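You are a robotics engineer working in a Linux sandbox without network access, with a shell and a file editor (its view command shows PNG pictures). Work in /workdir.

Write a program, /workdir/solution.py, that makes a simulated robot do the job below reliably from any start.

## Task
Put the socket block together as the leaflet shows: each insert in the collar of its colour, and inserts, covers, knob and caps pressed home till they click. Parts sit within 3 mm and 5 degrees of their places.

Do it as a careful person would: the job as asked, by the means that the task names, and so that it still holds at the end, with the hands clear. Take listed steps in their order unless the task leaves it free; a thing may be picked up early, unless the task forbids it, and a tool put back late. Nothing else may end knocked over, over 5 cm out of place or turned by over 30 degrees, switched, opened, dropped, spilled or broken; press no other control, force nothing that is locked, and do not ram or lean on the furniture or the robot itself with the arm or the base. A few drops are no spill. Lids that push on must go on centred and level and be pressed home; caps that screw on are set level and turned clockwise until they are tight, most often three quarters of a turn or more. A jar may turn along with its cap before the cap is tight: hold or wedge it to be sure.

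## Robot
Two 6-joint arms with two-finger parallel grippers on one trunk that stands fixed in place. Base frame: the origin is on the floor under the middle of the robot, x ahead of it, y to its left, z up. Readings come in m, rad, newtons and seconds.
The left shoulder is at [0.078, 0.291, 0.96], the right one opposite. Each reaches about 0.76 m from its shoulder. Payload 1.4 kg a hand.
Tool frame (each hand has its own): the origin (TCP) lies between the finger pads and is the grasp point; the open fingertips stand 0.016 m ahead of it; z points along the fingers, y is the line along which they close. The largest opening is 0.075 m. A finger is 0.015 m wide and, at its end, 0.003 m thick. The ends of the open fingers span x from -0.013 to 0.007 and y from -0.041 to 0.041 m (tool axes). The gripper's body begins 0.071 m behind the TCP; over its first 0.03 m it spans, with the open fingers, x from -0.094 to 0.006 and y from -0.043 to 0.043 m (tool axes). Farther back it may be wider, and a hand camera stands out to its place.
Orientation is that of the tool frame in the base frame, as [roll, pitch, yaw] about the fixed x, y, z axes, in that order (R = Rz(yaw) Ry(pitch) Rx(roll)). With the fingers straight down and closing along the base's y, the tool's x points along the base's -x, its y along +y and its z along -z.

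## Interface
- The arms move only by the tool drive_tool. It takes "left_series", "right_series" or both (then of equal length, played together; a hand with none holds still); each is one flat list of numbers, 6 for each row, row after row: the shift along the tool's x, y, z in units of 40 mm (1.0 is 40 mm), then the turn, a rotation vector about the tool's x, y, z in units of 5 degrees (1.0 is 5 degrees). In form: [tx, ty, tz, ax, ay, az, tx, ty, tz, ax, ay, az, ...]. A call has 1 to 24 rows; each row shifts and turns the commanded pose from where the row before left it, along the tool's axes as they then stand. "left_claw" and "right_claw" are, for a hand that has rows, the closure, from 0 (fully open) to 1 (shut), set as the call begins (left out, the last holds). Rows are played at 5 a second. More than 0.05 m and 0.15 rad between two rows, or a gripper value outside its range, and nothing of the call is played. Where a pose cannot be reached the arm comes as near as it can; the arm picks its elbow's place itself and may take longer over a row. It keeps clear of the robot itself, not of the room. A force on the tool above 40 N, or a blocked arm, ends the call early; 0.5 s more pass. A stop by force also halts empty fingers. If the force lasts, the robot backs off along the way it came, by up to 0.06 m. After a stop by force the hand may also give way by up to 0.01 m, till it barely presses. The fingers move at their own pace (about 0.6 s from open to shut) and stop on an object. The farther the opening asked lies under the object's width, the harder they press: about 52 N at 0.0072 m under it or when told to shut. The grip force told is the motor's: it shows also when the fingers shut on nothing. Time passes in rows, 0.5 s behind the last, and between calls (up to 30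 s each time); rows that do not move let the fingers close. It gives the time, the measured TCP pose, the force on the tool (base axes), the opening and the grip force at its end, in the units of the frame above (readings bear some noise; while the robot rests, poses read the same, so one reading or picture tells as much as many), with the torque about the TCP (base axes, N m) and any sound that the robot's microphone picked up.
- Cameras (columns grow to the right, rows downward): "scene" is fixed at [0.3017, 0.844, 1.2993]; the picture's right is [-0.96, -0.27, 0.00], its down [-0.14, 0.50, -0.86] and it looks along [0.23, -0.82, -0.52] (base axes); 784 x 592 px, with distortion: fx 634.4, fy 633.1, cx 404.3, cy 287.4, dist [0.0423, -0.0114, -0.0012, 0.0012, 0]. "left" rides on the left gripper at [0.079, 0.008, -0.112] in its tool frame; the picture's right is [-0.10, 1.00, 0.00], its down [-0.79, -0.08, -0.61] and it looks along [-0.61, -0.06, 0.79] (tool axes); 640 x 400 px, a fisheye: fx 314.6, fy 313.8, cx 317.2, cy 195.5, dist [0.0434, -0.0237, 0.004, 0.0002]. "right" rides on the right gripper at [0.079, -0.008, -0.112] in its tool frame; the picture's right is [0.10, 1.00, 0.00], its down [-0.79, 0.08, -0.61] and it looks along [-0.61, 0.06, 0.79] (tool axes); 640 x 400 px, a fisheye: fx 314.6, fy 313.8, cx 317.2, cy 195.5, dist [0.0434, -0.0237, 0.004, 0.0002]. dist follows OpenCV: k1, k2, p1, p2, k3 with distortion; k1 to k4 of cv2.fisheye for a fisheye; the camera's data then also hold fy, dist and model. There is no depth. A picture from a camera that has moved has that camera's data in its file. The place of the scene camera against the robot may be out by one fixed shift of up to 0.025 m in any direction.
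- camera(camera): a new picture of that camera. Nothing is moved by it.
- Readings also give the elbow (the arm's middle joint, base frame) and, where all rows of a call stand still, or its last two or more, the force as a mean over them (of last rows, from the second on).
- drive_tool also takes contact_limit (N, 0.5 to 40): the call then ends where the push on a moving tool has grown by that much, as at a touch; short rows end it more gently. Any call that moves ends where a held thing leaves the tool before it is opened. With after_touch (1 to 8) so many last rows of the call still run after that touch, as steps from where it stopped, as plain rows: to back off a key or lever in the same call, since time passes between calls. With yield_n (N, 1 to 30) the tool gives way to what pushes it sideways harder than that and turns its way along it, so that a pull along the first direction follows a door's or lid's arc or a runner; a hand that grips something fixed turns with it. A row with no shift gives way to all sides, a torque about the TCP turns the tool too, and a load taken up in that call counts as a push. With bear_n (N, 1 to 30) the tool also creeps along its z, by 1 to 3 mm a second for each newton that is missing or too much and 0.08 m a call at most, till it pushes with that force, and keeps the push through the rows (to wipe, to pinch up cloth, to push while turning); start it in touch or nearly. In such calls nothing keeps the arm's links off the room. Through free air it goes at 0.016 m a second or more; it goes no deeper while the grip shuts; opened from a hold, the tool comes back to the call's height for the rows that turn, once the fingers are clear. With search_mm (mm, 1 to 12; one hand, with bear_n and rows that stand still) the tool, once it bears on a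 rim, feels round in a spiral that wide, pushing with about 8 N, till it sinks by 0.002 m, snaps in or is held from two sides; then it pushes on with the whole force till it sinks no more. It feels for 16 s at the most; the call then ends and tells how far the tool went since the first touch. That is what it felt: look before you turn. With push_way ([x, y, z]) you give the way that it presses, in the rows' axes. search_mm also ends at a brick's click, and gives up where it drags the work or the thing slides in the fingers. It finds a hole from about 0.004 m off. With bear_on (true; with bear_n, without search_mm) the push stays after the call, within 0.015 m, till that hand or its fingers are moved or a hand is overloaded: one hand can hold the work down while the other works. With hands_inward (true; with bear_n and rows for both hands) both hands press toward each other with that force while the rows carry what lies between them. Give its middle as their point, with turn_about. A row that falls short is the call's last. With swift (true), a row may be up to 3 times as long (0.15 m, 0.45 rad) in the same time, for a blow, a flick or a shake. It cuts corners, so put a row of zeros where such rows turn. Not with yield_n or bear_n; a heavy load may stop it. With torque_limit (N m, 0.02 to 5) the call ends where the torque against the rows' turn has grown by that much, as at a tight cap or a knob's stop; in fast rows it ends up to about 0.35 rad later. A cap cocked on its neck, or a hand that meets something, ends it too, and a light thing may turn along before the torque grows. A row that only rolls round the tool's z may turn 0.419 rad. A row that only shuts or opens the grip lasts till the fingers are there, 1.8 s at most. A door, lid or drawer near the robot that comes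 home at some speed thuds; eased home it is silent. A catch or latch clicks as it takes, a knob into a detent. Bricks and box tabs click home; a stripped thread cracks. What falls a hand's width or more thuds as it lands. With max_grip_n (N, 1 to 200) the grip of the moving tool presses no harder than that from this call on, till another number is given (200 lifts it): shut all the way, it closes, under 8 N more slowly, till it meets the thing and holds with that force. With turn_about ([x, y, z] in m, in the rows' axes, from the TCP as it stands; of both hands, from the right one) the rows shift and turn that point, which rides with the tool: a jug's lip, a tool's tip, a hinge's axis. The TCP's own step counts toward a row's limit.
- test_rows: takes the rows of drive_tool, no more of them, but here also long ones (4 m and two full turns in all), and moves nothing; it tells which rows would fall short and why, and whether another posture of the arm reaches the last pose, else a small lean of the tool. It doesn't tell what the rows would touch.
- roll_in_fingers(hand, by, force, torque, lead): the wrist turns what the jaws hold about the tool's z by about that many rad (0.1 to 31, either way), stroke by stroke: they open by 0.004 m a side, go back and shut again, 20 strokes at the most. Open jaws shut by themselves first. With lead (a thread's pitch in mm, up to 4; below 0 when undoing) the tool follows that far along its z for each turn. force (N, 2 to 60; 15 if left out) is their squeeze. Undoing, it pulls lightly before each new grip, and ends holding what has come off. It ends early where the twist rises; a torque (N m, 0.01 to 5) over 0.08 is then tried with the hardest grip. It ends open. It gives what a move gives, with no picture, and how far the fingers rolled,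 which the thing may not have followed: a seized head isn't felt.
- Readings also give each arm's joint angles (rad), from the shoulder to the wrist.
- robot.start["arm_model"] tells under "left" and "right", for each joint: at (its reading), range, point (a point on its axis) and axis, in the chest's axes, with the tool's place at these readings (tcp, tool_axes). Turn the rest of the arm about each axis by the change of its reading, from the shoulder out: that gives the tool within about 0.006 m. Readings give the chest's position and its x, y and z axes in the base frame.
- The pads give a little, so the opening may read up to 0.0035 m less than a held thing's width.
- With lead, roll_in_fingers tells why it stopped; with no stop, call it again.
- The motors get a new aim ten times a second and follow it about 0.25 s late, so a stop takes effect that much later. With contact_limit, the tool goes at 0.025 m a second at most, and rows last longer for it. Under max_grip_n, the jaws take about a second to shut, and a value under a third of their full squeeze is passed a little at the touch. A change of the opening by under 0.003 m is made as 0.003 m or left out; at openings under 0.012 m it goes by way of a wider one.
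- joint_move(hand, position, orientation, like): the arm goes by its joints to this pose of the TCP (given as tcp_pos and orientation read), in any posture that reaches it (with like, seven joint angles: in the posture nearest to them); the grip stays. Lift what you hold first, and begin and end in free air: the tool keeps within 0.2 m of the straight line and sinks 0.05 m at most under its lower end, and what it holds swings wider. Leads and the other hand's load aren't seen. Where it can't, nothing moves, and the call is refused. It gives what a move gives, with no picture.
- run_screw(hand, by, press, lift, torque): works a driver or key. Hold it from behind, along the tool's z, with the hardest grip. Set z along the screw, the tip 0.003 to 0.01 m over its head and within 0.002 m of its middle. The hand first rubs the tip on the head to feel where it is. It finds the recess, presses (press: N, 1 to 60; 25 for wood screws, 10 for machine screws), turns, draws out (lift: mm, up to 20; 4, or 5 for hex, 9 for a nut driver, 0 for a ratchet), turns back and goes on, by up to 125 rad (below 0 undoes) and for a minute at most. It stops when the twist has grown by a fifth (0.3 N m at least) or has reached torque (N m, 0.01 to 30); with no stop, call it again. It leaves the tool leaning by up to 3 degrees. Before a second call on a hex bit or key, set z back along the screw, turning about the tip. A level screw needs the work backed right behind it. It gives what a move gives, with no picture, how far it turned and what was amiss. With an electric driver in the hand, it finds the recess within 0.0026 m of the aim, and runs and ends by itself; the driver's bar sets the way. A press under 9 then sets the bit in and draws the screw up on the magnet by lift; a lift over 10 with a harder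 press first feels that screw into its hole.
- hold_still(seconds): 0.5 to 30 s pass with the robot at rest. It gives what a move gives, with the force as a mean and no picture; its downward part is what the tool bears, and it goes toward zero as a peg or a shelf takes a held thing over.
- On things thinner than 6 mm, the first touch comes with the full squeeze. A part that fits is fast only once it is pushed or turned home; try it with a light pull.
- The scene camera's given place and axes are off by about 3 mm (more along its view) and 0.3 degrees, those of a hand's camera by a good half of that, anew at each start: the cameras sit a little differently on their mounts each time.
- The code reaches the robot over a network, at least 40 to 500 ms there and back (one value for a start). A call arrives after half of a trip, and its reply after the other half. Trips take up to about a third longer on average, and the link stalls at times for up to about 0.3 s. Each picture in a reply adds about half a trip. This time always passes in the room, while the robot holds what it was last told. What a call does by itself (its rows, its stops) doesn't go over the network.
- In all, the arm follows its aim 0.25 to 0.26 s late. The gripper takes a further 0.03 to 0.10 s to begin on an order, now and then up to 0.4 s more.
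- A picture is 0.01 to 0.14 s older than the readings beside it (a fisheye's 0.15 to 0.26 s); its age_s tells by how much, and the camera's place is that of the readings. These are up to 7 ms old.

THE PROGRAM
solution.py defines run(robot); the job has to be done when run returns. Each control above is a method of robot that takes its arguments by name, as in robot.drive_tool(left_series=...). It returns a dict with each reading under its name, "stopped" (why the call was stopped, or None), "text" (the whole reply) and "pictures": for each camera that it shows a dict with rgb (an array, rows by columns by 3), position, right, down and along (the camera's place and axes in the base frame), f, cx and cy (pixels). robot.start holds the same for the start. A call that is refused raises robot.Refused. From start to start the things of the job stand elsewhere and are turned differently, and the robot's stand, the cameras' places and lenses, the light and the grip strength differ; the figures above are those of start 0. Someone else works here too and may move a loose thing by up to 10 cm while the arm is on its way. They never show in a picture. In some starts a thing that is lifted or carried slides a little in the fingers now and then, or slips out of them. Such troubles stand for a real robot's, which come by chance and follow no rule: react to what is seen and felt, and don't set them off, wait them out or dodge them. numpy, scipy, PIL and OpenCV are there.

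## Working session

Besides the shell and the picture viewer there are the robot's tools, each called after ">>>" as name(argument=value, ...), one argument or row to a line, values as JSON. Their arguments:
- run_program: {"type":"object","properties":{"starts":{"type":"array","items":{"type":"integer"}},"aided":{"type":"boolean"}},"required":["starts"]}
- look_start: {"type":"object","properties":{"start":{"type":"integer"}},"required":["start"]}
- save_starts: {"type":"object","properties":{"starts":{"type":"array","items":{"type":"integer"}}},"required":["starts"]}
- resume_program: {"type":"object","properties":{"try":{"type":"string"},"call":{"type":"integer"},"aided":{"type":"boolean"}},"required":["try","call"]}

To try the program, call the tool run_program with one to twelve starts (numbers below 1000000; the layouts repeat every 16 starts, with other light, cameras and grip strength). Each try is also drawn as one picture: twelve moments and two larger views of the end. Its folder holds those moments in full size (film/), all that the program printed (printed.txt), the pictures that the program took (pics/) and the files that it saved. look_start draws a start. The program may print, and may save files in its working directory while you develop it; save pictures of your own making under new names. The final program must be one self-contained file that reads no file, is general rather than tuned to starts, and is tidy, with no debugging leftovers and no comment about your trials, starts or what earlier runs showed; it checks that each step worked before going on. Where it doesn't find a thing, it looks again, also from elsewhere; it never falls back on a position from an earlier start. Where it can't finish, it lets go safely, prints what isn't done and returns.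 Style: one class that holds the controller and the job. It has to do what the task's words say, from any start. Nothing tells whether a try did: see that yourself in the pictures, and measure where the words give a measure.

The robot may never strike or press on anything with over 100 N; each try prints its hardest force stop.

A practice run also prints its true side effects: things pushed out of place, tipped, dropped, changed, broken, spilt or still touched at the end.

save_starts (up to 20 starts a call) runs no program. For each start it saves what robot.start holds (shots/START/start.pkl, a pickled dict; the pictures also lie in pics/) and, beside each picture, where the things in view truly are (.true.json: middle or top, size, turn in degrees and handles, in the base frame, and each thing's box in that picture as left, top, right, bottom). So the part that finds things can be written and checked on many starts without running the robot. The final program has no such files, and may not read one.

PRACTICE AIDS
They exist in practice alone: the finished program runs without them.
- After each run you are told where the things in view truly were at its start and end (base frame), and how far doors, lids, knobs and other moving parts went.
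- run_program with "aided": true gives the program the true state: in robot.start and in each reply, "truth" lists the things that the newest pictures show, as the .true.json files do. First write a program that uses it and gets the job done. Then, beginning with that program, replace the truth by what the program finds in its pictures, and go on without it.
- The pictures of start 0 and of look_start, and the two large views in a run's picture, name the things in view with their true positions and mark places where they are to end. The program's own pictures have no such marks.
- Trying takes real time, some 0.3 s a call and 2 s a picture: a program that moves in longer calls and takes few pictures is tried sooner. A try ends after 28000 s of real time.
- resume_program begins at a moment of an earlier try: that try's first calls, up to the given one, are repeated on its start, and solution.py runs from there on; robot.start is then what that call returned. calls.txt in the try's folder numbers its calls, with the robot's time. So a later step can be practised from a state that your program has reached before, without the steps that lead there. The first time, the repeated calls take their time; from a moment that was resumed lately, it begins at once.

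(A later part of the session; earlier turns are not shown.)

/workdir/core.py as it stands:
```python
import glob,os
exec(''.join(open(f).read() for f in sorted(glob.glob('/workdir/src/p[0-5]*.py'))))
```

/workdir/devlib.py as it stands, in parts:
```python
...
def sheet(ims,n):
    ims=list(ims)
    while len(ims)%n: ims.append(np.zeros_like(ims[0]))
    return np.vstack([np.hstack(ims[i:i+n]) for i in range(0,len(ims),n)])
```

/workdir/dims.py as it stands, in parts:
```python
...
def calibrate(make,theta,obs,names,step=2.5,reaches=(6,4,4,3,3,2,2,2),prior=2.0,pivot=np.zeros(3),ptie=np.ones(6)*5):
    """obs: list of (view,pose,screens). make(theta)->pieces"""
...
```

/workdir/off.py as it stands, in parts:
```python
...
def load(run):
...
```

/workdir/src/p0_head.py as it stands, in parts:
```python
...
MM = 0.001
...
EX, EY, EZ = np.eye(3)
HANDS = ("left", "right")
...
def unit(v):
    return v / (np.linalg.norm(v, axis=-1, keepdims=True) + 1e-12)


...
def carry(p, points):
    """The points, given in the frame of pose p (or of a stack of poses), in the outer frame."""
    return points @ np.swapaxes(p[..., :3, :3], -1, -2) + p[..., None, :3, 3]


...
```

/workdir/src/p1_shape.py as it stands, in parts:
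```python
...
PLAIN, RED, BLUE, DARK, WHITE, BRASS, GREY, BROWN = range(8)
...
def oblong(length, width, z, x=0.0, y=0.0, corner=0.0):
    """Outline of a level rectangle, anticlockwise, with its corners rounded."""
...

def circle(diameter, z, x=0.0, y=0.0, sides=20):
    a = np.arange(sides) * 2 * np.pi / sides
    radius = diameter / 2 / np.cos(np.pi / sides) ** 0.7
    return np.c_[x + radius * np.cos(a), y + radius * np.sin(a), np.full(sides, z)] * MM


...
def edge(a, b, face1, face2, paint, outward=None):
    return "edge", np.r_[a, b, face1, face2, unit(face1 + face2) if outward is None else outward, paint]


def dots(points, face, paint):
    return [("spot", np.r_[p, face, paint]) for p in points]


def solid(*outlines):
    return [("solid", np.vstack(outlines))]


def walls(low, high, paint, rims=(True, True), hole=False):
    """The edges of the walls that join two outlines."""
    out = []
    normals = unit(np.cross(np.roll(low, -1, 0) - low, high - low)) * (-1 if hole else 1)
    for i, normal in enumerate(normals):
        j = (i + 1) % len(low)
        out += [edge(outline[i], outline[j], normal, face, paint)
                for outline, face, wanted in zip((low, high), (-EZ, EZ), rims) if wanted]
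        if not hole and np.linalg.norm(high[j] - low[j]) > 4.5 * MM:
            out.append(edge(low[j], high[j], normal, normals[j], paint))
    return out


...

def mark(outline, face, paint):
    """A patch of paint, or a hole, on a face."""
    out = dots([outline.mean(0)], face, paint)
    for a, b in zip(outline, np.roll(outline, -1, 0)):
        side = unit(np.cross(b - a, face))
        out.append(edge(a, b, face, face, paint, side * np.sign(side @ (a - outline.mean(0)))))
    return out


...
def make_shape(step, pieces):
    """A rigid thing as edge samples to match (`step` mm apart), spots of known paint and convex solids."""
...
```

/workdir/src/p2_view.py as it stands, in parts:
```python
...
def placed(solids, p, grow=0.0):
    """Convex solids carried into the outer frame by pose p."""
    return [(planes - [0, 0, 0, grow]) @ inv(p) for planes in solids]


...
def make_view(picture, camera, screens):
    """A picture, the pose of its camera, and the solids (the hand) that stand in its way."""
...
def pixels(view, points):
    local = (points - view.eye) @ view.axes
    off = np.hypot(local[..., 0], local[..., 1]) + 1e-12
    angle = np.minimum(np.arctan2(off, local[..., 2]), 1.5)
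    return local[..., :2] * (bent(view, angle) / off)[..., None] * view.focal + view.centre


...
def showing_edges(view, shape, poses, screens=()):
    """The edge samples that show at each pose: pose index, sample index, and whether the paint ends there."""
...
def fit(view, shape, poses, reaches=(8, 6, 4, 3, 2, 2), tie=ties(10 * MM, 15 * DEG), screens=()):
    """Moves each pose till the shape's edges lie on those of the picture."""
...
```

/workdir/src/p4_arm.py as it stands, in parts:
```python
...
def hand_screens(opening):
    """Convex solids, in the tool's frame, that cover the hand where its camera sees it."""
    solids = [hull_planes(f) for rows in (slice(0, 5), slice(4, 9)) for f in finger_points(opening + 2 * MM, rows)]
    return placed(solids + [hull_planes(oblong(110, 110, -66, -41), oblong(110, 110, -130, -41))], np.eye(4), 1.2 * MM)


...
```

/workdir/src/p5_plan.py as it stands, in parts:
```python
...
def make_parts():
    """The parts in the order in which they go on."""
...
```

>>> run_program(
  starts=[14],
  aided=true,
)

```text
start 14: the program crashed; ended at 235 s after 125 calls; force stops 0; side effects: sb switch is still touched; picture: runs/017_start14/film.png
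truly, at the start (base frame, m): wall box middle [0.566, 0.128, 0.777], turned -97.0 degrees; cover frame middle [0.532, 0.357, 0.765], turned -7.0 degrees; switch insert middle [0.49, 0.239, 0.773], turned -97.0 degrees; socket insert middle [0.598, -0.08, 0.773], turned 40.0 degrees; timer insert middle [0.369, 0.07, 0.773], turned -151.0 degrees; switch cover middle [0.357, 0.173, 0.76], turned -177.0 degrees; socket cover middle [0.378, 0.271, 0.762], turned -89.0 degrees; timer cover middle [0.446, -0.003, 0.764], turned -30.0 degrees; timer knob middle [0.393, -0.072, 0.76], turned 45.0 degrees; blanking cap middle [0.46, -0.111, 0.751], turned -67.0 degrees; blanking cap middle [0.45, 0.127, 0.763], turned 152.0 degrees; brown parts board middle [0.494, 0.153, 0.751], turned -97.0 degrees; tart middle [0.566, 0.483, 0.754], turned 147.0 degrees
truly, at the end (base frame, m): wall box middle [0.566, 0.128, 0.777], turned -97.0 degrees; cover frame middle [0.532, 0.357, 0.765], turned -7.0 degrees; switch insert middle [0.558, 0.203, 0.837], turned -97.0 degrees; socket insert middle [0.566, 0.128, 0.793], turned -97.0 degrees; timer insert middle [0.369, 0.07, 0.773], turned -151.0 degrees; switch cover middle [0.358, 0.173, 0.76], turned -177.0 degrees; socket cover middle [0.378, 0.271, 0.762], turned -89.0 degrees; timer cover middle [0.446, -0.003, 0.764], turned -30.0 degrees; timer knob middle [0.393, -0.072, 0.76], turned 45.0 degrees; blanking cap middle [0.46, -0.111, 0.751], turned -67.0 degrees; blanking cap middle [0.45, 0.127, 0.763], turned 152.0 degrees; brown parts board middle [0.494, 0.153, 0.751], turned -97.0 degrees; tart middle [0.566, 0.483, 0.754], turned 147.0 degrees; tart middle [0.65, 0.482, 0.754], turned -99.0 degrees; socket block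 leaflet middle [0.845, 0.045, 0.873], turned -82.0 degrees; tart middle [0.734, 0.483, 0.754], turned 15.0 degrees
truly, parts that move: pizza box left front ear turns from 90 (shut) to 0 (open) degrees: -0 at the start, -0 to -0 on the way, -0 at the end
Traceback (most recent call last):
  File "solution.py", line 1080, in run
    for part in J.parts[:4]: do_part(r,J,part)
                             ~~~~~~~^^^^^^^^^^
  File "solution.py", line 1074, in do_part
    J.fit_in(part,step)
    ~~~~~~~~^^^^^^^^^^^
  File "solution.py", line 980, in fit_in
    raise RuntimeError("it would not go in")
RuntimeError: it would not go in
```

```bash
cd /workdir && grep -v '   pic' runs/017_start14/dev.log | head -130
```

```text
plan socket insert 0.17 1.62 stage
   arm right width 0.04 lean 35.0
   see part 0.71 [601.9 -71.9 758.0]
   see part 0.69 [600.8 -73.7 759.5]
   land [ 0.5 -0.2 -0.0]
   closed 38.9 40.0
   see held 0.6 [ 0.1 -0.0  0.2] [ 0.1  0.0 -0.1]
   see part 0.7 [270.0  20.2 743.9]
plan socket insert 0.22 0.13 seat
   arm left width 0.046 lean 33.73597329301947
   see part 0.73 [270.5   2.7 743.4]
   see part 0.69 [271.0   3.8 743.8]
   land [-0.6 -0.1  0.6]
   closed 45.1 46.0
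   see held 0.63 [-3.4 -0.0  0.7] [ 0.0 -1.7  0.0]
   see box 0.88 [ 3.5 -8.3  5.3] [-2.9 -1.4  2.5]
   see held 0.54 [-0.2 -0.1  0.4] [-0.1 -0.2  0.1]
   see box 0.89 [-1.0 -1.5  0.6] [-0.2 -0.0 -0.3]
      at [-3.3 -3.4 -2.3] [-3.1 -3.2  1.9] [-6.1  5.2  0.0] [-5.3  2.7 -0.2]
      at [-4.9 -8.3 -7.4] [-4.6 -8.0 -2.7] [-7.2  5.6  0.1] [ 2.4 -1.1  3.3]
      at [ 1.1 -1.6 -6.4] [ 1.2 -1.3 -2.3] [-6.2  5.0 -0.2] [-6.1  4.4 -0.3]
      at [  0.7   2.2 -13.5] [  0.7   2.3 -11.3] [-5.8  0.5  0.0] [ 4.4 -1.5 -1.3]
      at [  0.7   2.1 -15.9] [  0.7   2.2 -16.1] [-0.4 -0.7 -0.1] [ 6.7 -1.0 -0.9]
      at [ -0.9   2.0 -17.8] [ -0.9   2.0 -17.9] [-0.0 -0.1  0.0] [-0.4  0.3  0.3]
   depth 17.9
   see box 0.84 [-1.8  1.1 -0.3] [ 0.0  0.1 -0.2]
   seen at [ 0.0  3.8 16.3]
   press left 14 0.11
   see box 0.85 [ 2.2 -0.4 -0.7] [-0.0  0.1  0.3]
      tip [1.1 1.4 3.5] [-2.9  0.2  0.4] 0
   force 5
      tip [1.8 0.7 2.4] [ 1.8 -1.7  5.3] 0
   force 12
      tip [ 3.3 -1.2 -0.1] [ 3.3 -0.5 11.5] 0
   force 18
      tip [ 2.4 -3.5 -2.9] [-2.7  0.3 14.5] 0
   call 48 t 100.3 stopped in row 3 (left hand): the arm was blocked (hand on something outside); the commanded pose is now the measured one ['heard: snap', 'stopped in row 3 (left hand): the arm was blocked (hand on something outside); the commanded pose is now the measured one']
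   force 24
      tip [4.2 5.3 3.4] [0.7 0.4 0.4] 1
DONE socket insert True
CHECKPOINT socket insert 50
plan switch insert 0.07 0.11 seat
   arm left width 0.046 lean 25.000000000000018
   see part 0.75 [495.1 235.8 755.0]
   see part 0.71 [496.7 236.7 753.2]
   land [10.5 -2.3  4.4]
   land [10.6 -1.8  5.1]
   land [ 8.1 -1.4  2.7]
   land [ 8.8 -1.5  3.7]
   land [ 7.7 -1.4  2.8]
   land [ 7.0 -1.9  1.4]
   closed 45.3 46.0
   see held 0.62 [-6.6  0.1  0.9] [ 0.1 -1.8 -0.0]
   see box 0.78 [4.6 2.1 1.6] [ 1.0 -0.5  0.2]
   see held 0.65 [-0.1 -0.0  0.4] [ 0.0  0.4 -0.0]
   see box 0.78 [0.3 2.5 0.9] [-0.2 -0.1  0.1]
      at [ -4.5 -12.0  -8.0] [ -4.2 -11.7  -3.1] [-7.8  5.5  0.2] [-3.6  1.6 -0.8]
      at [ -4.6 -11.6  -8.1] [ -4.3 -11.4  -3.2] [-7.8  5.5  0.2] [ 4.2 -1.7  3.9]
      at [ 3.1 -1.6 -9.2] [ 3.2 -1.3 -5.1] [-6.5  4.6 -0.2] [-6.6  3.6 -0.2]
      at [ 2.0 -1.0 -8.4] [ 2.0 -0.8 -5.9] [-6.7  0.6 -0.1] [1.9 0.0 4.5]
      at [ 2.9 -0.7 -3.0] [ 2.8 -0.6 -2.9] [-0.5 -0.2 -0.2] [ 2.9 -0.1  4.9]
      at [ 0.3 -0.6 -3.7] [ 0.3 -0.6 -3.5] [-0.2  0.1  0.0] [ 0.3 -0.5  7.4]
   depth 3.5
   see box 0.79 [-1.5 -0.9 -2.0] [-0.0  0.3 -0.2]
   seen at [-0.7  0.4 32.6]
   see held 0.65 [ 0.0  0.0 -0.1] [ 0.0 -0.0 -0.0]
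   see box 0.77 [1.0 1.2 1.1] [ 0.0 -0.1  0.1]
      at [  2.1 -12.0  -5.7] [  2.0 -11.6  -0.9] [-7.7 -5.4  0.2] [-2.6  1.7  1.0]
      at [  1.5 -12.4  -6.4] [  1.4 -12.0  -1.5] [-7.9 -5.4  0.3] [-2.5  0.3  2.4]
      at [-3.3 -2.7 -6.3] [-3.3 -2.4 -2.0] [-6.7 -4.8  0.3] [-4.0 -1.3  1.2]
      at [-2.6 -2.6 -6.5] [-2.6 -2.4 -4.3] [-6.5  0.0  0.2] [ 1.3 -1.2  2.4]
      at [-3.2 -2.1 -2.1] [-3.1 -1.9 -1.8] [-0.9  0.2  0.3] [ 3.8 -2.4  5.7]
      at [-0.5 -2.4 -2.8] [-0.5 -2.4 -2.8] [-0.6  0.4  0.1] [-0.8 -1.2  7.8]
   depth 2.8
   see box 0.8 [-0.8 -1.1 -1.1] [ 0.0  0.1 -0.1]
   seen at [-1.6 -1.8 32.3]
   see held 0.64 [-0.1 -0.0  0.2] [ 0.0 -0.0 -0.0]
   see box 0.77 [1.0 0.9 1.1] [ 0.1 -0.1  0.1]
      at [ -4.4 -11.5  -7.9] [ -4.2 -11.1  -3.0] [-7.7  5.7  0.1] [-5.9  1.5 -0.1]
      at [ -4.6 -11.5  -8.0] [ -4.4 -11.2  -3.1] [-7.7  5.6  0.0] [-0.9  0.1  1.4]
      at [ 3.2 -1.7 -8.9] [ 3.3 -1.4 -4.6] [-6.7  4.8 -0.2] [-7.8  4.2  1.2]
      at [ 2.6 -0.7 -7.7] [ 2.6 -0.5 -5.2] [-6.6  0.5 -0.2] [3.1 0.7 3.2]
      at [ 3.2 -0.8 -2.7] [ 3.0 -0.7 -2.5] [-0.8 -0.4 -0.4] [3.4 1.2 5.6]
      at [ 0.6 -0.7 -3.0] [ 0.5 -0.6 -2.8] [-0.3  0.0 -0.2] [ 1.3 -0.7  6.6]
   depth 2.8
   see box 0.8 [-1.2 -1.1 -1.2] [-0.0  0.2 -0.2]
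   seen at [-0.6  0.2 32.4]
   see held 0.66 [ 0.2 -0.0 -0.2] [0.0 0.0 0.0]
   see box 0.77 [1.5 1.7 0.9] [ 0.1 -0.2  0.2]
      at [  1.7 -11.7  -5.7] [  1.5 -11.3  -1.0] [-7.7 -5.1  0.1] [-4.5  0.6 -0.1]
      at [  0.6 -11.4  -5.8] [  0.5 -11.0  -1.1] [-7.8 -5.1  0.2] [ 1.0 -0.4  3.0]
      at [-3.0 -4.6 -6.6] [-3.1 -4.2 -2.2] [-7.0 -4.7  0.2] [-6.9 -1.1  2.8]
      at [-2.4 -3.7 -6.6] [-2.4 -3.6 -4.2] [-6.8 -0.2  0.0] [-1.0  0.1  3.1]
      at [-2.7 -2.8 -2.5] [-2.6 -2.7 -2.3] [-1.0  0.2  0.2] [ 1.7 -1.6  6.9]
      at [-1.0 -2.8 -3.0] [-1.0 -2.8 -2.7] [-0.9  0.1  0.0] [ 1.8 -0.8  8.5]
   depth 2.7
   see box 0.8 [-0.3 -0.7 -0.7] [-0.2  0.1 -0.1]
   seen at [-1.5 -2.7 32.3]
   see held 0.66 [-0.0 -0.0  0.0] [ 0.0  0.1 -0.0]
   see box 0.78 [0.2 0.5 0.9] [ 0.2 -0.1  0.1]
      at [ -5.3 -10.8  -7.6] [ -5.0 -10.5  -2.6] [-7.8  5.8  0.1] [-5.0  2.5 -0.2]
      at [ -5.1 -10.7  -8.0] [ -4.9 -10.4  -3.0] [-7.7  5.7  0.1] [-1.3  0.2  3.4]
      at [ 3.3 -1.7 -8.7] [ 3.4 -1.3 -4.5] [-6.7  4.7 -0.4] [-4.5  3.0 -1.1]
      at [ 2.9 -1.1 -7.4] [ 2.8 -0.9 -5.0] [-6.7  0.3 -0.3] [ 2.6 -0.9  3.7]
      at [ 3.1 -0.9 -1.6] [ 2.9 -0.7 -1.7] [-0.3 -0.4 -0.4] [3.8 0.2 5.8]
      at [ 0.4 -0.5 -2.7] [ 0.4 -0.5 -2.6] [-0.3 -0.1 -0.1] [-2.4  0.4  5.2]
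   depth 2.6
   see box 0.8 [-1.0 -0.9 -1.2] [ 0.1  0.2 -0.1]
   seen at [-0.6  0.2 32.5]
   see held 0.66 [-0.1 -0.0  0.1] [ 0.0 -0.1 -0.0]
   see box 0.77 [0.9 0.6 0.9] [-0.1 -0.1  0.0]
      at [  1.7 -11.2  -5.7] [  1.6 -10.6  -0.8] [-7.8 -5.5  0.5] [ 2.3 -0.8  1.0]
      at [  1.5 -11.2  -6.1] [  1.4 -10.8  -1.2] [-7.9 -5.3  0.3] [ 3.6 -0.4  5.0]
      at [-3.5 -7.3 -6.5] [-3.6 -6.8 -2.0] [-7.5 -4.9  0.5] [-4.0 -1.1  3.4]
      at [-3.3 -5.8 -7.3] [-3.3 -5.6 -4.7] [-7.2 -0.1  0.2] [-4.3  0.8  2.8]
      at [-3.2 -4.5 -2.7] [-3.1 -4.4 -2.4] [-1.3  0.3  0.2] [ 2.7 -1.9  6.9]
      at [-0.8 -5.0 -3.3] [-0.8 -5.0 -3.1] [-1.0  0.2  0.0] [-2.1  0.2  7.7]
   depth 3.1
   see box 0.8 [-0.9 -0.8 -1.2] [-0.0  0.0 -0.1]
   seen at [-1.6 -4.3 32.2]
```

```bash
cd /workdir && grep -n 'pic\|see ' runs/017_start14/dev.log | head -24; cat > vv.py <<'EOF'
import sys,cv2,numpy as np
from devlib import sheet
run=sys.argv[1]; ims=[]
x0,x1,y0,y1=map(int,sys.argv[4].split(',')) if len(sys.argv)>4 else (240,1040,0,560)
for n in sys.argv[2].split(','):
    im=cv2.imread(f'{run}/v{int(n):03d}.jpg')[y0:y1,x0:x1]; im=(255*(im/255.)**.7).astype(np.uint8); cv2.putText(im,n,(5,20),0,.7,(0,255,255),2); ims.append(im)
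cv2.imwrite('v/s.png',sheet(ims,int(sys.argv[3]) if len(sys.argv)>3 else 2))
EOF
ls runs/017_start14 | head -30
```

```text
3:   pic 3
4:   see part 0.71 [601.9 -71.9 758.0]
5:   pic 5
6:   see part 0.69 [600.8 -73.7 759.5]
9:   see held 0.6 [ 0.1 -0.0  0.2] [ 0.1  0.0 -0.1]
10:   pic 9
11:   pic 15
12:   see part 0.7 [270.0  20.2 743.9]
15:   pic 19
16:   see part 0.73 [270.5   2.7 743.4]
17:   pic 21
18:   see part 0.69 [271.0   3.8 743.8]
21:   see held 0.63 [-3.4 -0.0  0.7] [ 0.0 -1.7  0.0]
22:   pic 25
23:   see box 0.88 [ 3.5 -8.3  5.3] [-2.9 -1.4  2.5]
24:   pic 27
25:   see held 0.54 [-0.2 -0.1  0.4] [-0.1 -0.2  0.1]
26:   see box 0.89 [-1.0 -1.5  0.6] [-0.2 -0.0 -0.3]
27:   pic 29
35:   see box 0.84 [-1.8  1.1 -0.3] [ 0.0  0.1 -0.2]
36:   pic 36
39:   see box 0.85 [ 2.2 -0.4 -0.7] [-0.0  0.1  0.3]
40:   pic 41
55:   pic 52
calls.txt
cp_50.pkl
dev.log
film
film.png
pics
printed.txt
shots.pkl
solution.py
v003.jpg
v005.jpg
v009.jpg
v015.jpg
v019.jpg
v021.jpg
v025.jpg
v027.jpg
v029.jpg
v036.jpg
v041.jpg
v052.jpg
v054.jpg
v063.jpg
v065.jpg
v067.jpg
v074.jpg
v077.jpg
v084.jpg
v087.jpg
v094.jpg
```

```bash
cd /workdir && python3 vv.py runs/017_start14 21,25,29,36 2
```

```text
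(no output)
```

View /workdir/v/s.png

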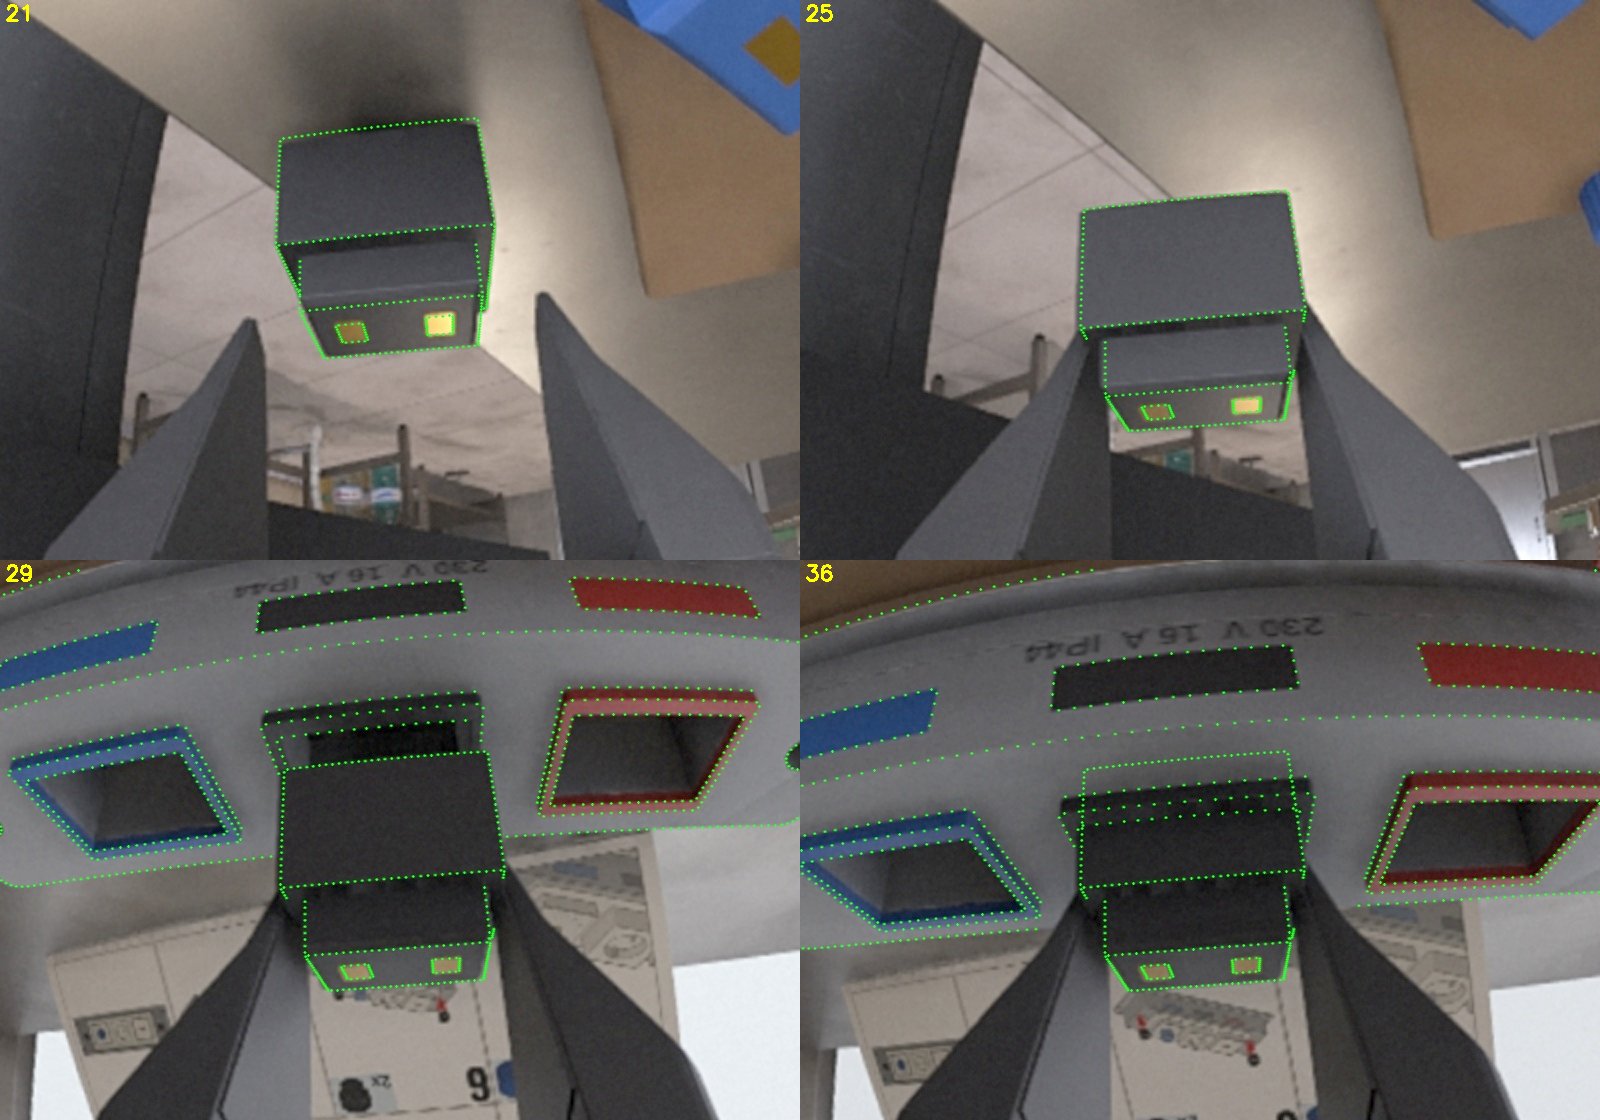

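```bash
cd /workdir && cat >> off.py <<'EOF'
def shot(S,n):
    s=[s for s in S if s.n==n][0]; e=s.extra[-1]; T=e['tool'][HANDS.index(s.hand)]
    return make_view(s.pic,e['cam'],placed(hand_screens(s.opening),T)),e['poses'],T
def zoom(v,shape,p,size=500,g=.6,dots=True,fill=.6):
    u=pixels(v,carry(p,shape.points)); c=(u.min(0)+u.max(0))/2; r=(u.max(0)-u.min(0)).max()*fill; k=size/(2*r)
    M=np.array([[k,0,size/2-k*c[0]],[0,k,size/2-k*c[1]]]); im=cv2.warpAffine(v.rgb[:,:,::-1],M,(size,size),flags=cv2.INTER_CUBIC); im=(255*(im/255.)**g).astype(np.uint8)
    if dots:
        h,i,_=showing_edges(v,shape,p[None])
        for a in pixels(v,carry(p,shape.at[i])): cv2.circle(im,tuple(((M@np.r_[a,1])*4).astype(int).tolist()),4,(0,255,0),-1,cv2.LINE_AA,2)
    return im
EOF
python3 - <<'EOF'
from off import *
st,S=load('runs/017_start14'); P=make_parts(); ims=[]
for n,k in ((25,0),(21,0),(63,1),(9,0)):
    v,ps,T=shot(S,n); ims.append(zoom(v,P[k].shape,ps[0],750))
cv2.imwrite('v/s.png',sheet(ims,2))
EOF
```

```text
(no output)
```

View /workdir/v/s.png

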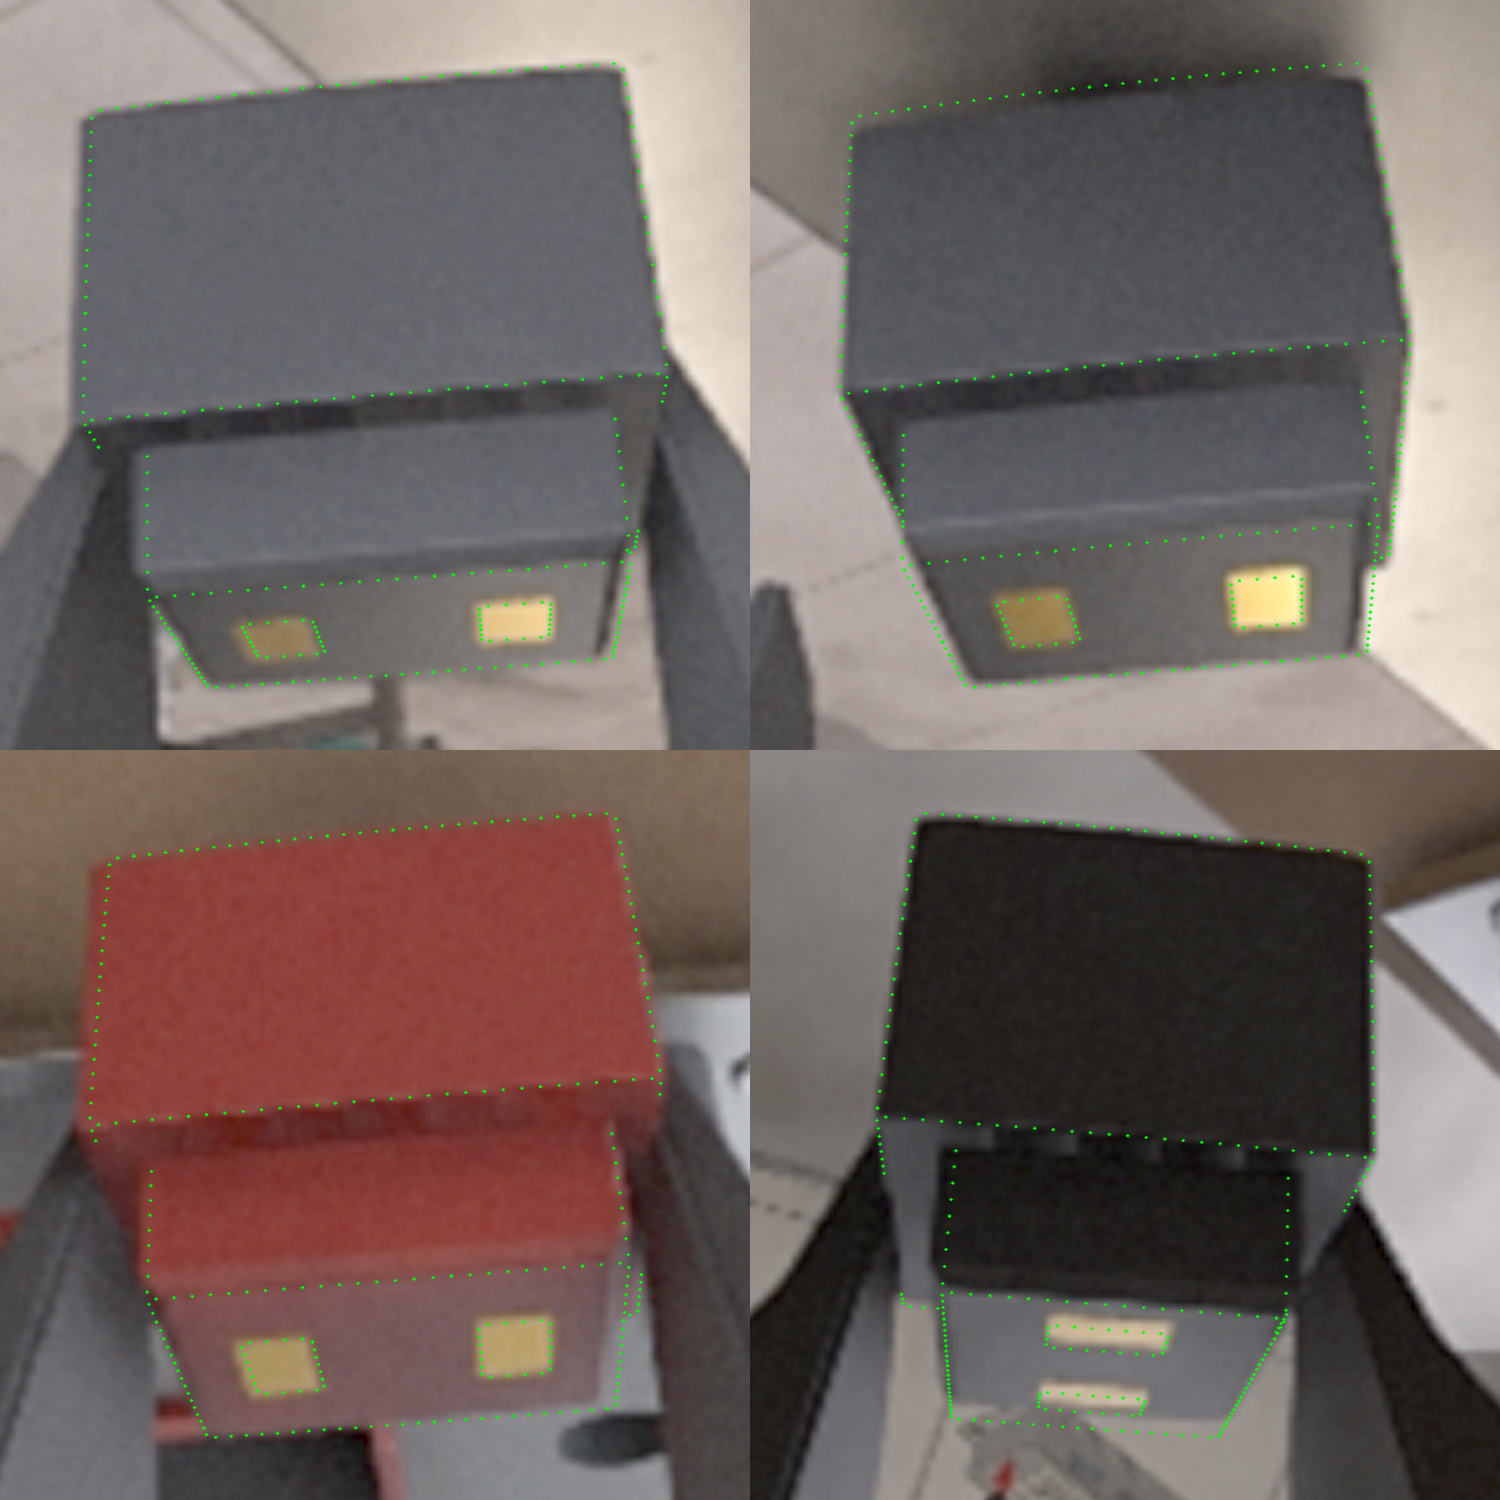

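```bash
cd /workdir && python3 - <<'EOF'
s=open('src/p1_shape.py').read()
old=s[s.index('def walls('):s.index('def mark(')]
new='''def walls(outlines, paint, foot=-EZ, hole=False):
    """The edges of the walls through a stack of outlines. `foot` is the face that the lowest one meets, if any."""
    normals = [unit(np.cross(np.roll(low, -1, 0) - low, high - low)) * (-1 if hole else 1)
               for low, high in zip(outlines, outlines[1:])]
    out = []
    for i in range(len(outlines[0])):
        j = (i + 1) % len(outlines[0])
        faces = [foot] + [normal[i] for normal in normals] + [EZ]
        out += [edge(outline[i], outline[j], under, over, paint)
                for outline, under, over in zip(outlines, faces, faces[1:]) if under is not None]
        out += [edge(low[j], high[j], normal[i], normal[j], paint)
                for low, high, normal in zip(outlines, outlines[1:], normals)
                if not hole and np.linalg.norm(high[j] - low[j]) > 4.5 * MM]
    return out


def block(outlines, paint, foot=-EZ):
    """A convex solid through a stack of outlines, with spots of its paint on the ends and on the tallest wall."""
    out = solid(*outlines) + walls(outlines, paint, foot)
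    for outline, face in [(outlines[-1], EZ)] + [(outlines[0], -EZ)] * int(foot is not None and foot[2] < 0):
        corners = outline[len(outline) // 8::len(outline) // 4]
        ring = np.vstack([corners, (corners + np.roll(corners, 1, 0)) / 2]) - outline.mean(0)
        out += dots(outline.mean(0) + 0.8 * ring, face, paint)
    low, high = max(zip(outlines, outlines[1:]), key=lambda pair: pair[1][0, 2] - pair[0][0, 2])
    middle = (low + high) / 2
    for i, (a, b) in enumerate(zip(middle, np.roll(middle, -1, 0))):
        shares = (0.2, 0.5, 0.8) if np.linalg.norm(b - a) > 10 * MM else (0.5,) * (i % 2 == 0 and len(low) > 12)
        out += dots([a + s * (b - a) for s in shares], unit(np.cross(b - a, high[i] - low[i])), paint)
    return out


def bevelled(length, width, low, high, under=0.0, over=0.0, corner=0.0):
    """The outlines of a slab, or of a disc if no width is given, with its lower and upper rims bevelled."""
    levels = [(under, low)] * (under > 0) + [(0, low + under), (0, high - over)] + [(over, high)] * (over > 0)
    if width is None:
        return [circle(length - 2 * cut, z) for cut, z in levels]
    return [oblong(length - 2 * cut, width - 2 * cut, z, corner=corner and max(corner - cut, 0.2)) for cut, z in levels]


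'''
s=s.replace(old,new).replace('sides=20','sides=24'); open('src/p1_shape.py','w').write(s)
EOF
cat > src/p1b_parts.py <<'EOF'


PITCH, HOLE_X, BOX_TOP, COLLAR_TOP = 71.0, 129.0, 47.0, 51.0
COLLAR_PAINTS = (RED, DARK, BLUE)


def box_pieces(length=289.4, width=88.0, top=BOX_TOP, collar=51.7, inner=(46.5, 40.7), hole=18.0, flange=8.1,
               label=(45.8, 11.6, 33.8), hole_x=HOLE_X):
    out = block(bevelled(length, width, flange, top, corner=6), GREY, None) + block(bevelled(320, 104, 0, flange), GREY, None)
    for x, paint in zip((-PITCH, 0, PITCH), COLLAR_PAINTS):
        outer = [oblong(collar, collar, z, x) for z in (top, COLLAR_TOP)]
        out += solid(*outer) + walls(outer, paint, EZ)
        out += walls([oblong(*inner, z, x) for z in (top, COLLAR_TOP)], PLAIN, None, hole=True)
        out += dots(oblong(30, 46, COLLAR_TOP, x), EZ, paint)
        out += mark(oblong(label[0], label[1], -width / 2, x, label[2])[:, [0, 2, 1]], -EY, paint)
    return out + [p for x in (-hole_x, hole_x) for p in mark(circle(hole, top, x, sides=12), EZ, DARK)]


def board_pieces():
    return block(bevelled(500, 280, 0, 12), BROWN, None)


def insert_pieces(paint, body=(46.0, 40.0, 30.0), head=(39.5, 29.5), under=1.5, over=1.5, pad=(6.0, 10.0, 10.0), top=43.0):
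    out = block(bevelled(*body[:2], 0, body[2], under), paint) + block(bevelled(*head, body[2], top, 0, over), paint, EZ)
    return out + [p for x in (-pad[2], pad[2]) for p in mark(oblong(*pad[:2], top, x), EZ, BRASS)]


def frame_pieces(window=53.0, low=0.6, high=6.4):
    out = walls(bevelled(222, 80, low, high, corner=5), WHITE)
    for x in (-PITCH, 0, PITCH):
        out += walls([oblong(window, window, z, x) for z in (low, high)], WHITE, hole=True)
    bars = [(218, 13.5, 0, y) for y in (-33.25, 33.25)] + [(18, 53, x, 0) for x in (-35.5, 35.5)]
    for length, width, x, y in bars + [(13.5, 53, x, 0) for x in (-104.25, 104.25)]:
        out += solid(oblong(length, width, low, x, y), oblong(length, width, high, x, y))
        for z, face in ((low, -EZ), (high, EZ)):
            out += dots(np.array([[x + k * (length - 13) / 2, y + k * (width - 13) / 2, z] for k in (-.8, 0, .8)]) * MM,
                        face, WHITE)
    return out


def plate(height, side=56.0, low=0.0):
    return block(bevelled(side, side, low, height, corner=2.2), WHITE)


def switch_cover_pieces(height=15.0, dash=(13.5, 3.7)):
    return plate(height) + mark(oblong(*dash, height), EZ, RED)


def socket_cover_pieces(height=20.7, well=38.6, floor=10.4):
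    out = [p for p in plate(height) if p[0] != "solid"] + solid(oblong(56, 56, 0), oblong(56, 56, floor))
    for length, width, x, y in [(56, 8.5, 0, -23.7), (56, 8.5, 0, 23.7), (8.5, 56, -23.7, 0), (8.5, 56, 23.7, 0)]:
        out += solid(oblong(length - 1, width, floor, x, y), oblong(length - 1, width, height, x, y))
    out += mark(circle(well, height), EZ, PLAIN)
    return out + [p for x in (-9.5, 9.5) for p in mark(circle(4.2, floor, x, sides=8), EZ, DARK)]


def timer_cover_pieces(height=14.3, spindle=(5.1, 24.0), dial=21.5):
    out = plate(height) + block([circle(spindle[0], z, sides=8) for z in (height, spindle[1])], BRASS, EZ)
    return out + dots([np.array([0, 0, spindle[1] * MM])], EZ, BRASS)


def knob_pieces(diameter=27.0, height=17.0):
    return block(bevelled(diameter, None, 0, height), BLUE)


def cap_pieces(head=23.5, stem=17.0, neck=12.0, height=22.0, under=1.5, over=1.5):
    return block(bevelled(head, None, neck, height, 0, over), DARK) + block(bevelled(stem, None, 0, neck, under), DARK)
EOF
cat > t8.py <<'EOF'
from dims import *
obs=[]; paints=[]
st,S=load('runs/017_start14')
for n,k in ((3,0),(5,0),(9,0),(15,0),(19,0),(21,0),(25,0),(52,1),(54,1),(63,1)):
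    v,ps,T=shot(S,n); obs.append((v,ps[0],())); paints.append(k)
mk=lambda t: insert_pieces(PLAIN,body=(46,t[0],t[1]),head=(t[2],t[3]),under=t[4],over=t[5],pad=t[6:9],top=t[9])
th=[40,30,39.5,29.5,1.5,1.5,6,10,10,43]
sh=make_shape(1.5,mk(th)); obs=[(v,fit(v,sh,p,(6,4,3,3,2))[0],s) for v,p,s in obs]
th,P,sh=calibrate(mk,th,obs,'W H hl hw under over pa pb px top'.split(),step=1.5,reaches=(4,4,3,3,2,2,2),pivot=np.array([0,0,.02]))
cv2.imwrite('v/s.png',sheet([zoom(o[0],sh,p,500) for o,p in list(zip(obs,P))[1:]],3))
EOF
python3 t8.py
```

```text
Traceback (most recent call last):
  File "/workdir/t8.py", line 9, in <module>
    th,P,sh=calibrate(mk,th,obs,'W H hl hw under over pa pb px top'.split(),step=1.5,reaches=(4,4,3,3,2,2,2),pivot=np.array([0,0,.02]))
            ~~~~~~~~~^^^^^^^^^^^^^^^^^^^^^^^^^^^^^^^^^^^^^^^^^^^^^^^^^^^^^^^^^^^^^^^^^^^^^^^^^^^^^^^^^^^^^^^^^^^^^^^^^^^^^^^^^^^^^^^^^^
  File "/workdir/dims.py", line 6, in calibrate
    sh=make_shape(step,make(theta)); D=[]
                       ~~~~^^^^^^^
  File "/workdir/t8.py", line 6, in <lambda>
    mk=lambda t: insert_pieces(PLAIN,body=(46,t[0],t[1]),head=(t[2],t[3]),under=t[4],over=t[5],pad=t[6:9],top=t[9])
                 ~~~~~~~~~~~~~^^^^^^^^^^^^^^^^^^^^^^^^^^^^^^^^^^^^^^^^^^^^^^^^^^^^^^^^^^^^^^^^^^^^^^^^^^^^^^^^^^^^^
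  File "<string>", line 200, in insert_pieces
  File "<string>", line 140, in bevelled
TypeError: can't multiply sequence by non-int of type 'numpy.bool'
```

View /workdir/v/s.png

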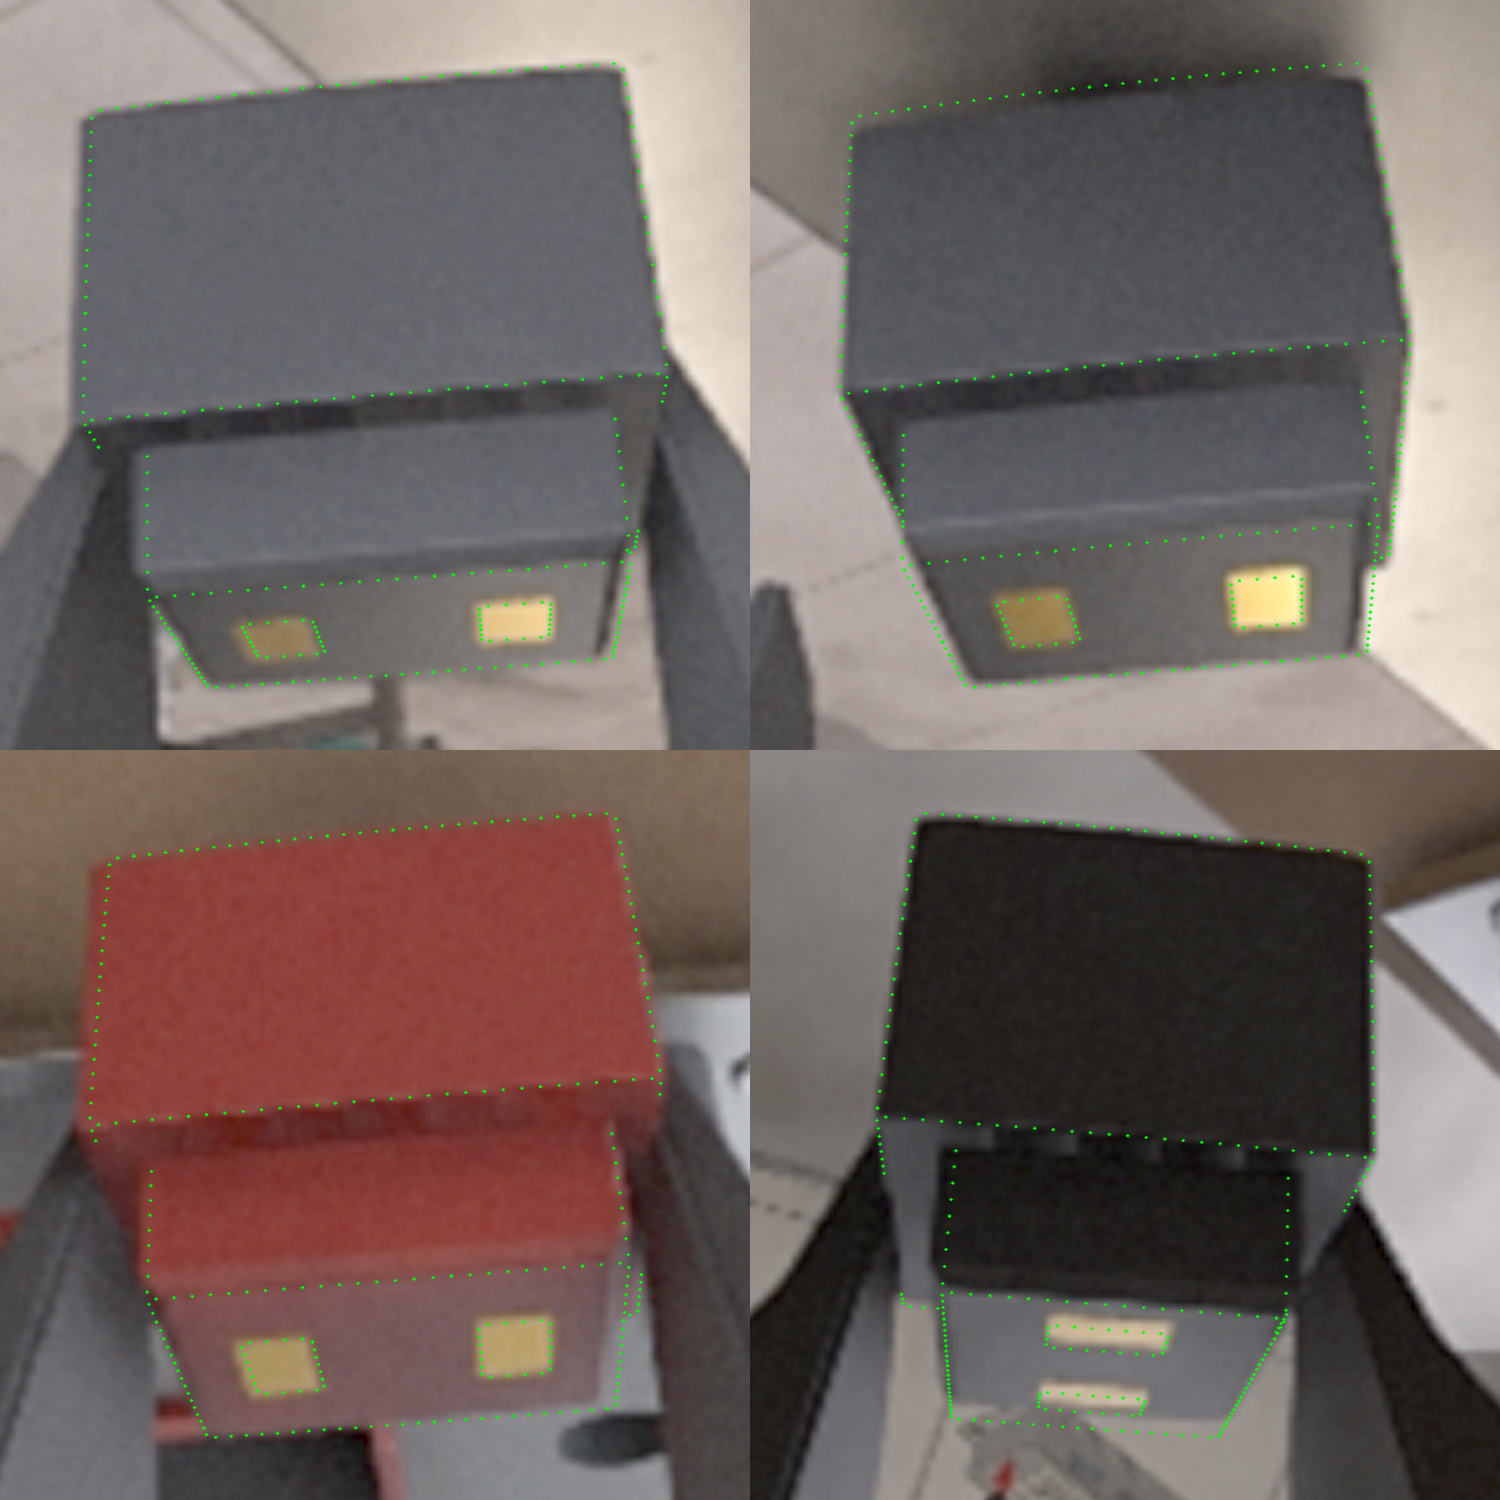

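```bash
cd /workdir && sed -i 's/\* (under > 0)/* int(under > 0)/; s/\* (over > 0)/* int(over > 0)/' src/p1_shape.py && sed -i 's/zoom(o\[0\],sh,p,500)/zoom(o[0],sh,p,380)/' t8.py && python3 t8.py
```

```text
W=39.88±0.09  H=30.80±0.55  hl=38.08±0.10  hw=29.86±0.10  under=1.42±0.61  over=1.75±0.13  pa=6.26±0.08  pb=10.27±0.12  px=10.07±0.04  top=42.87±0.55
support [0.85 0.87 0.86 0.77 0.87 0.9  0.86 0.83 0.82 0.8 ]
```

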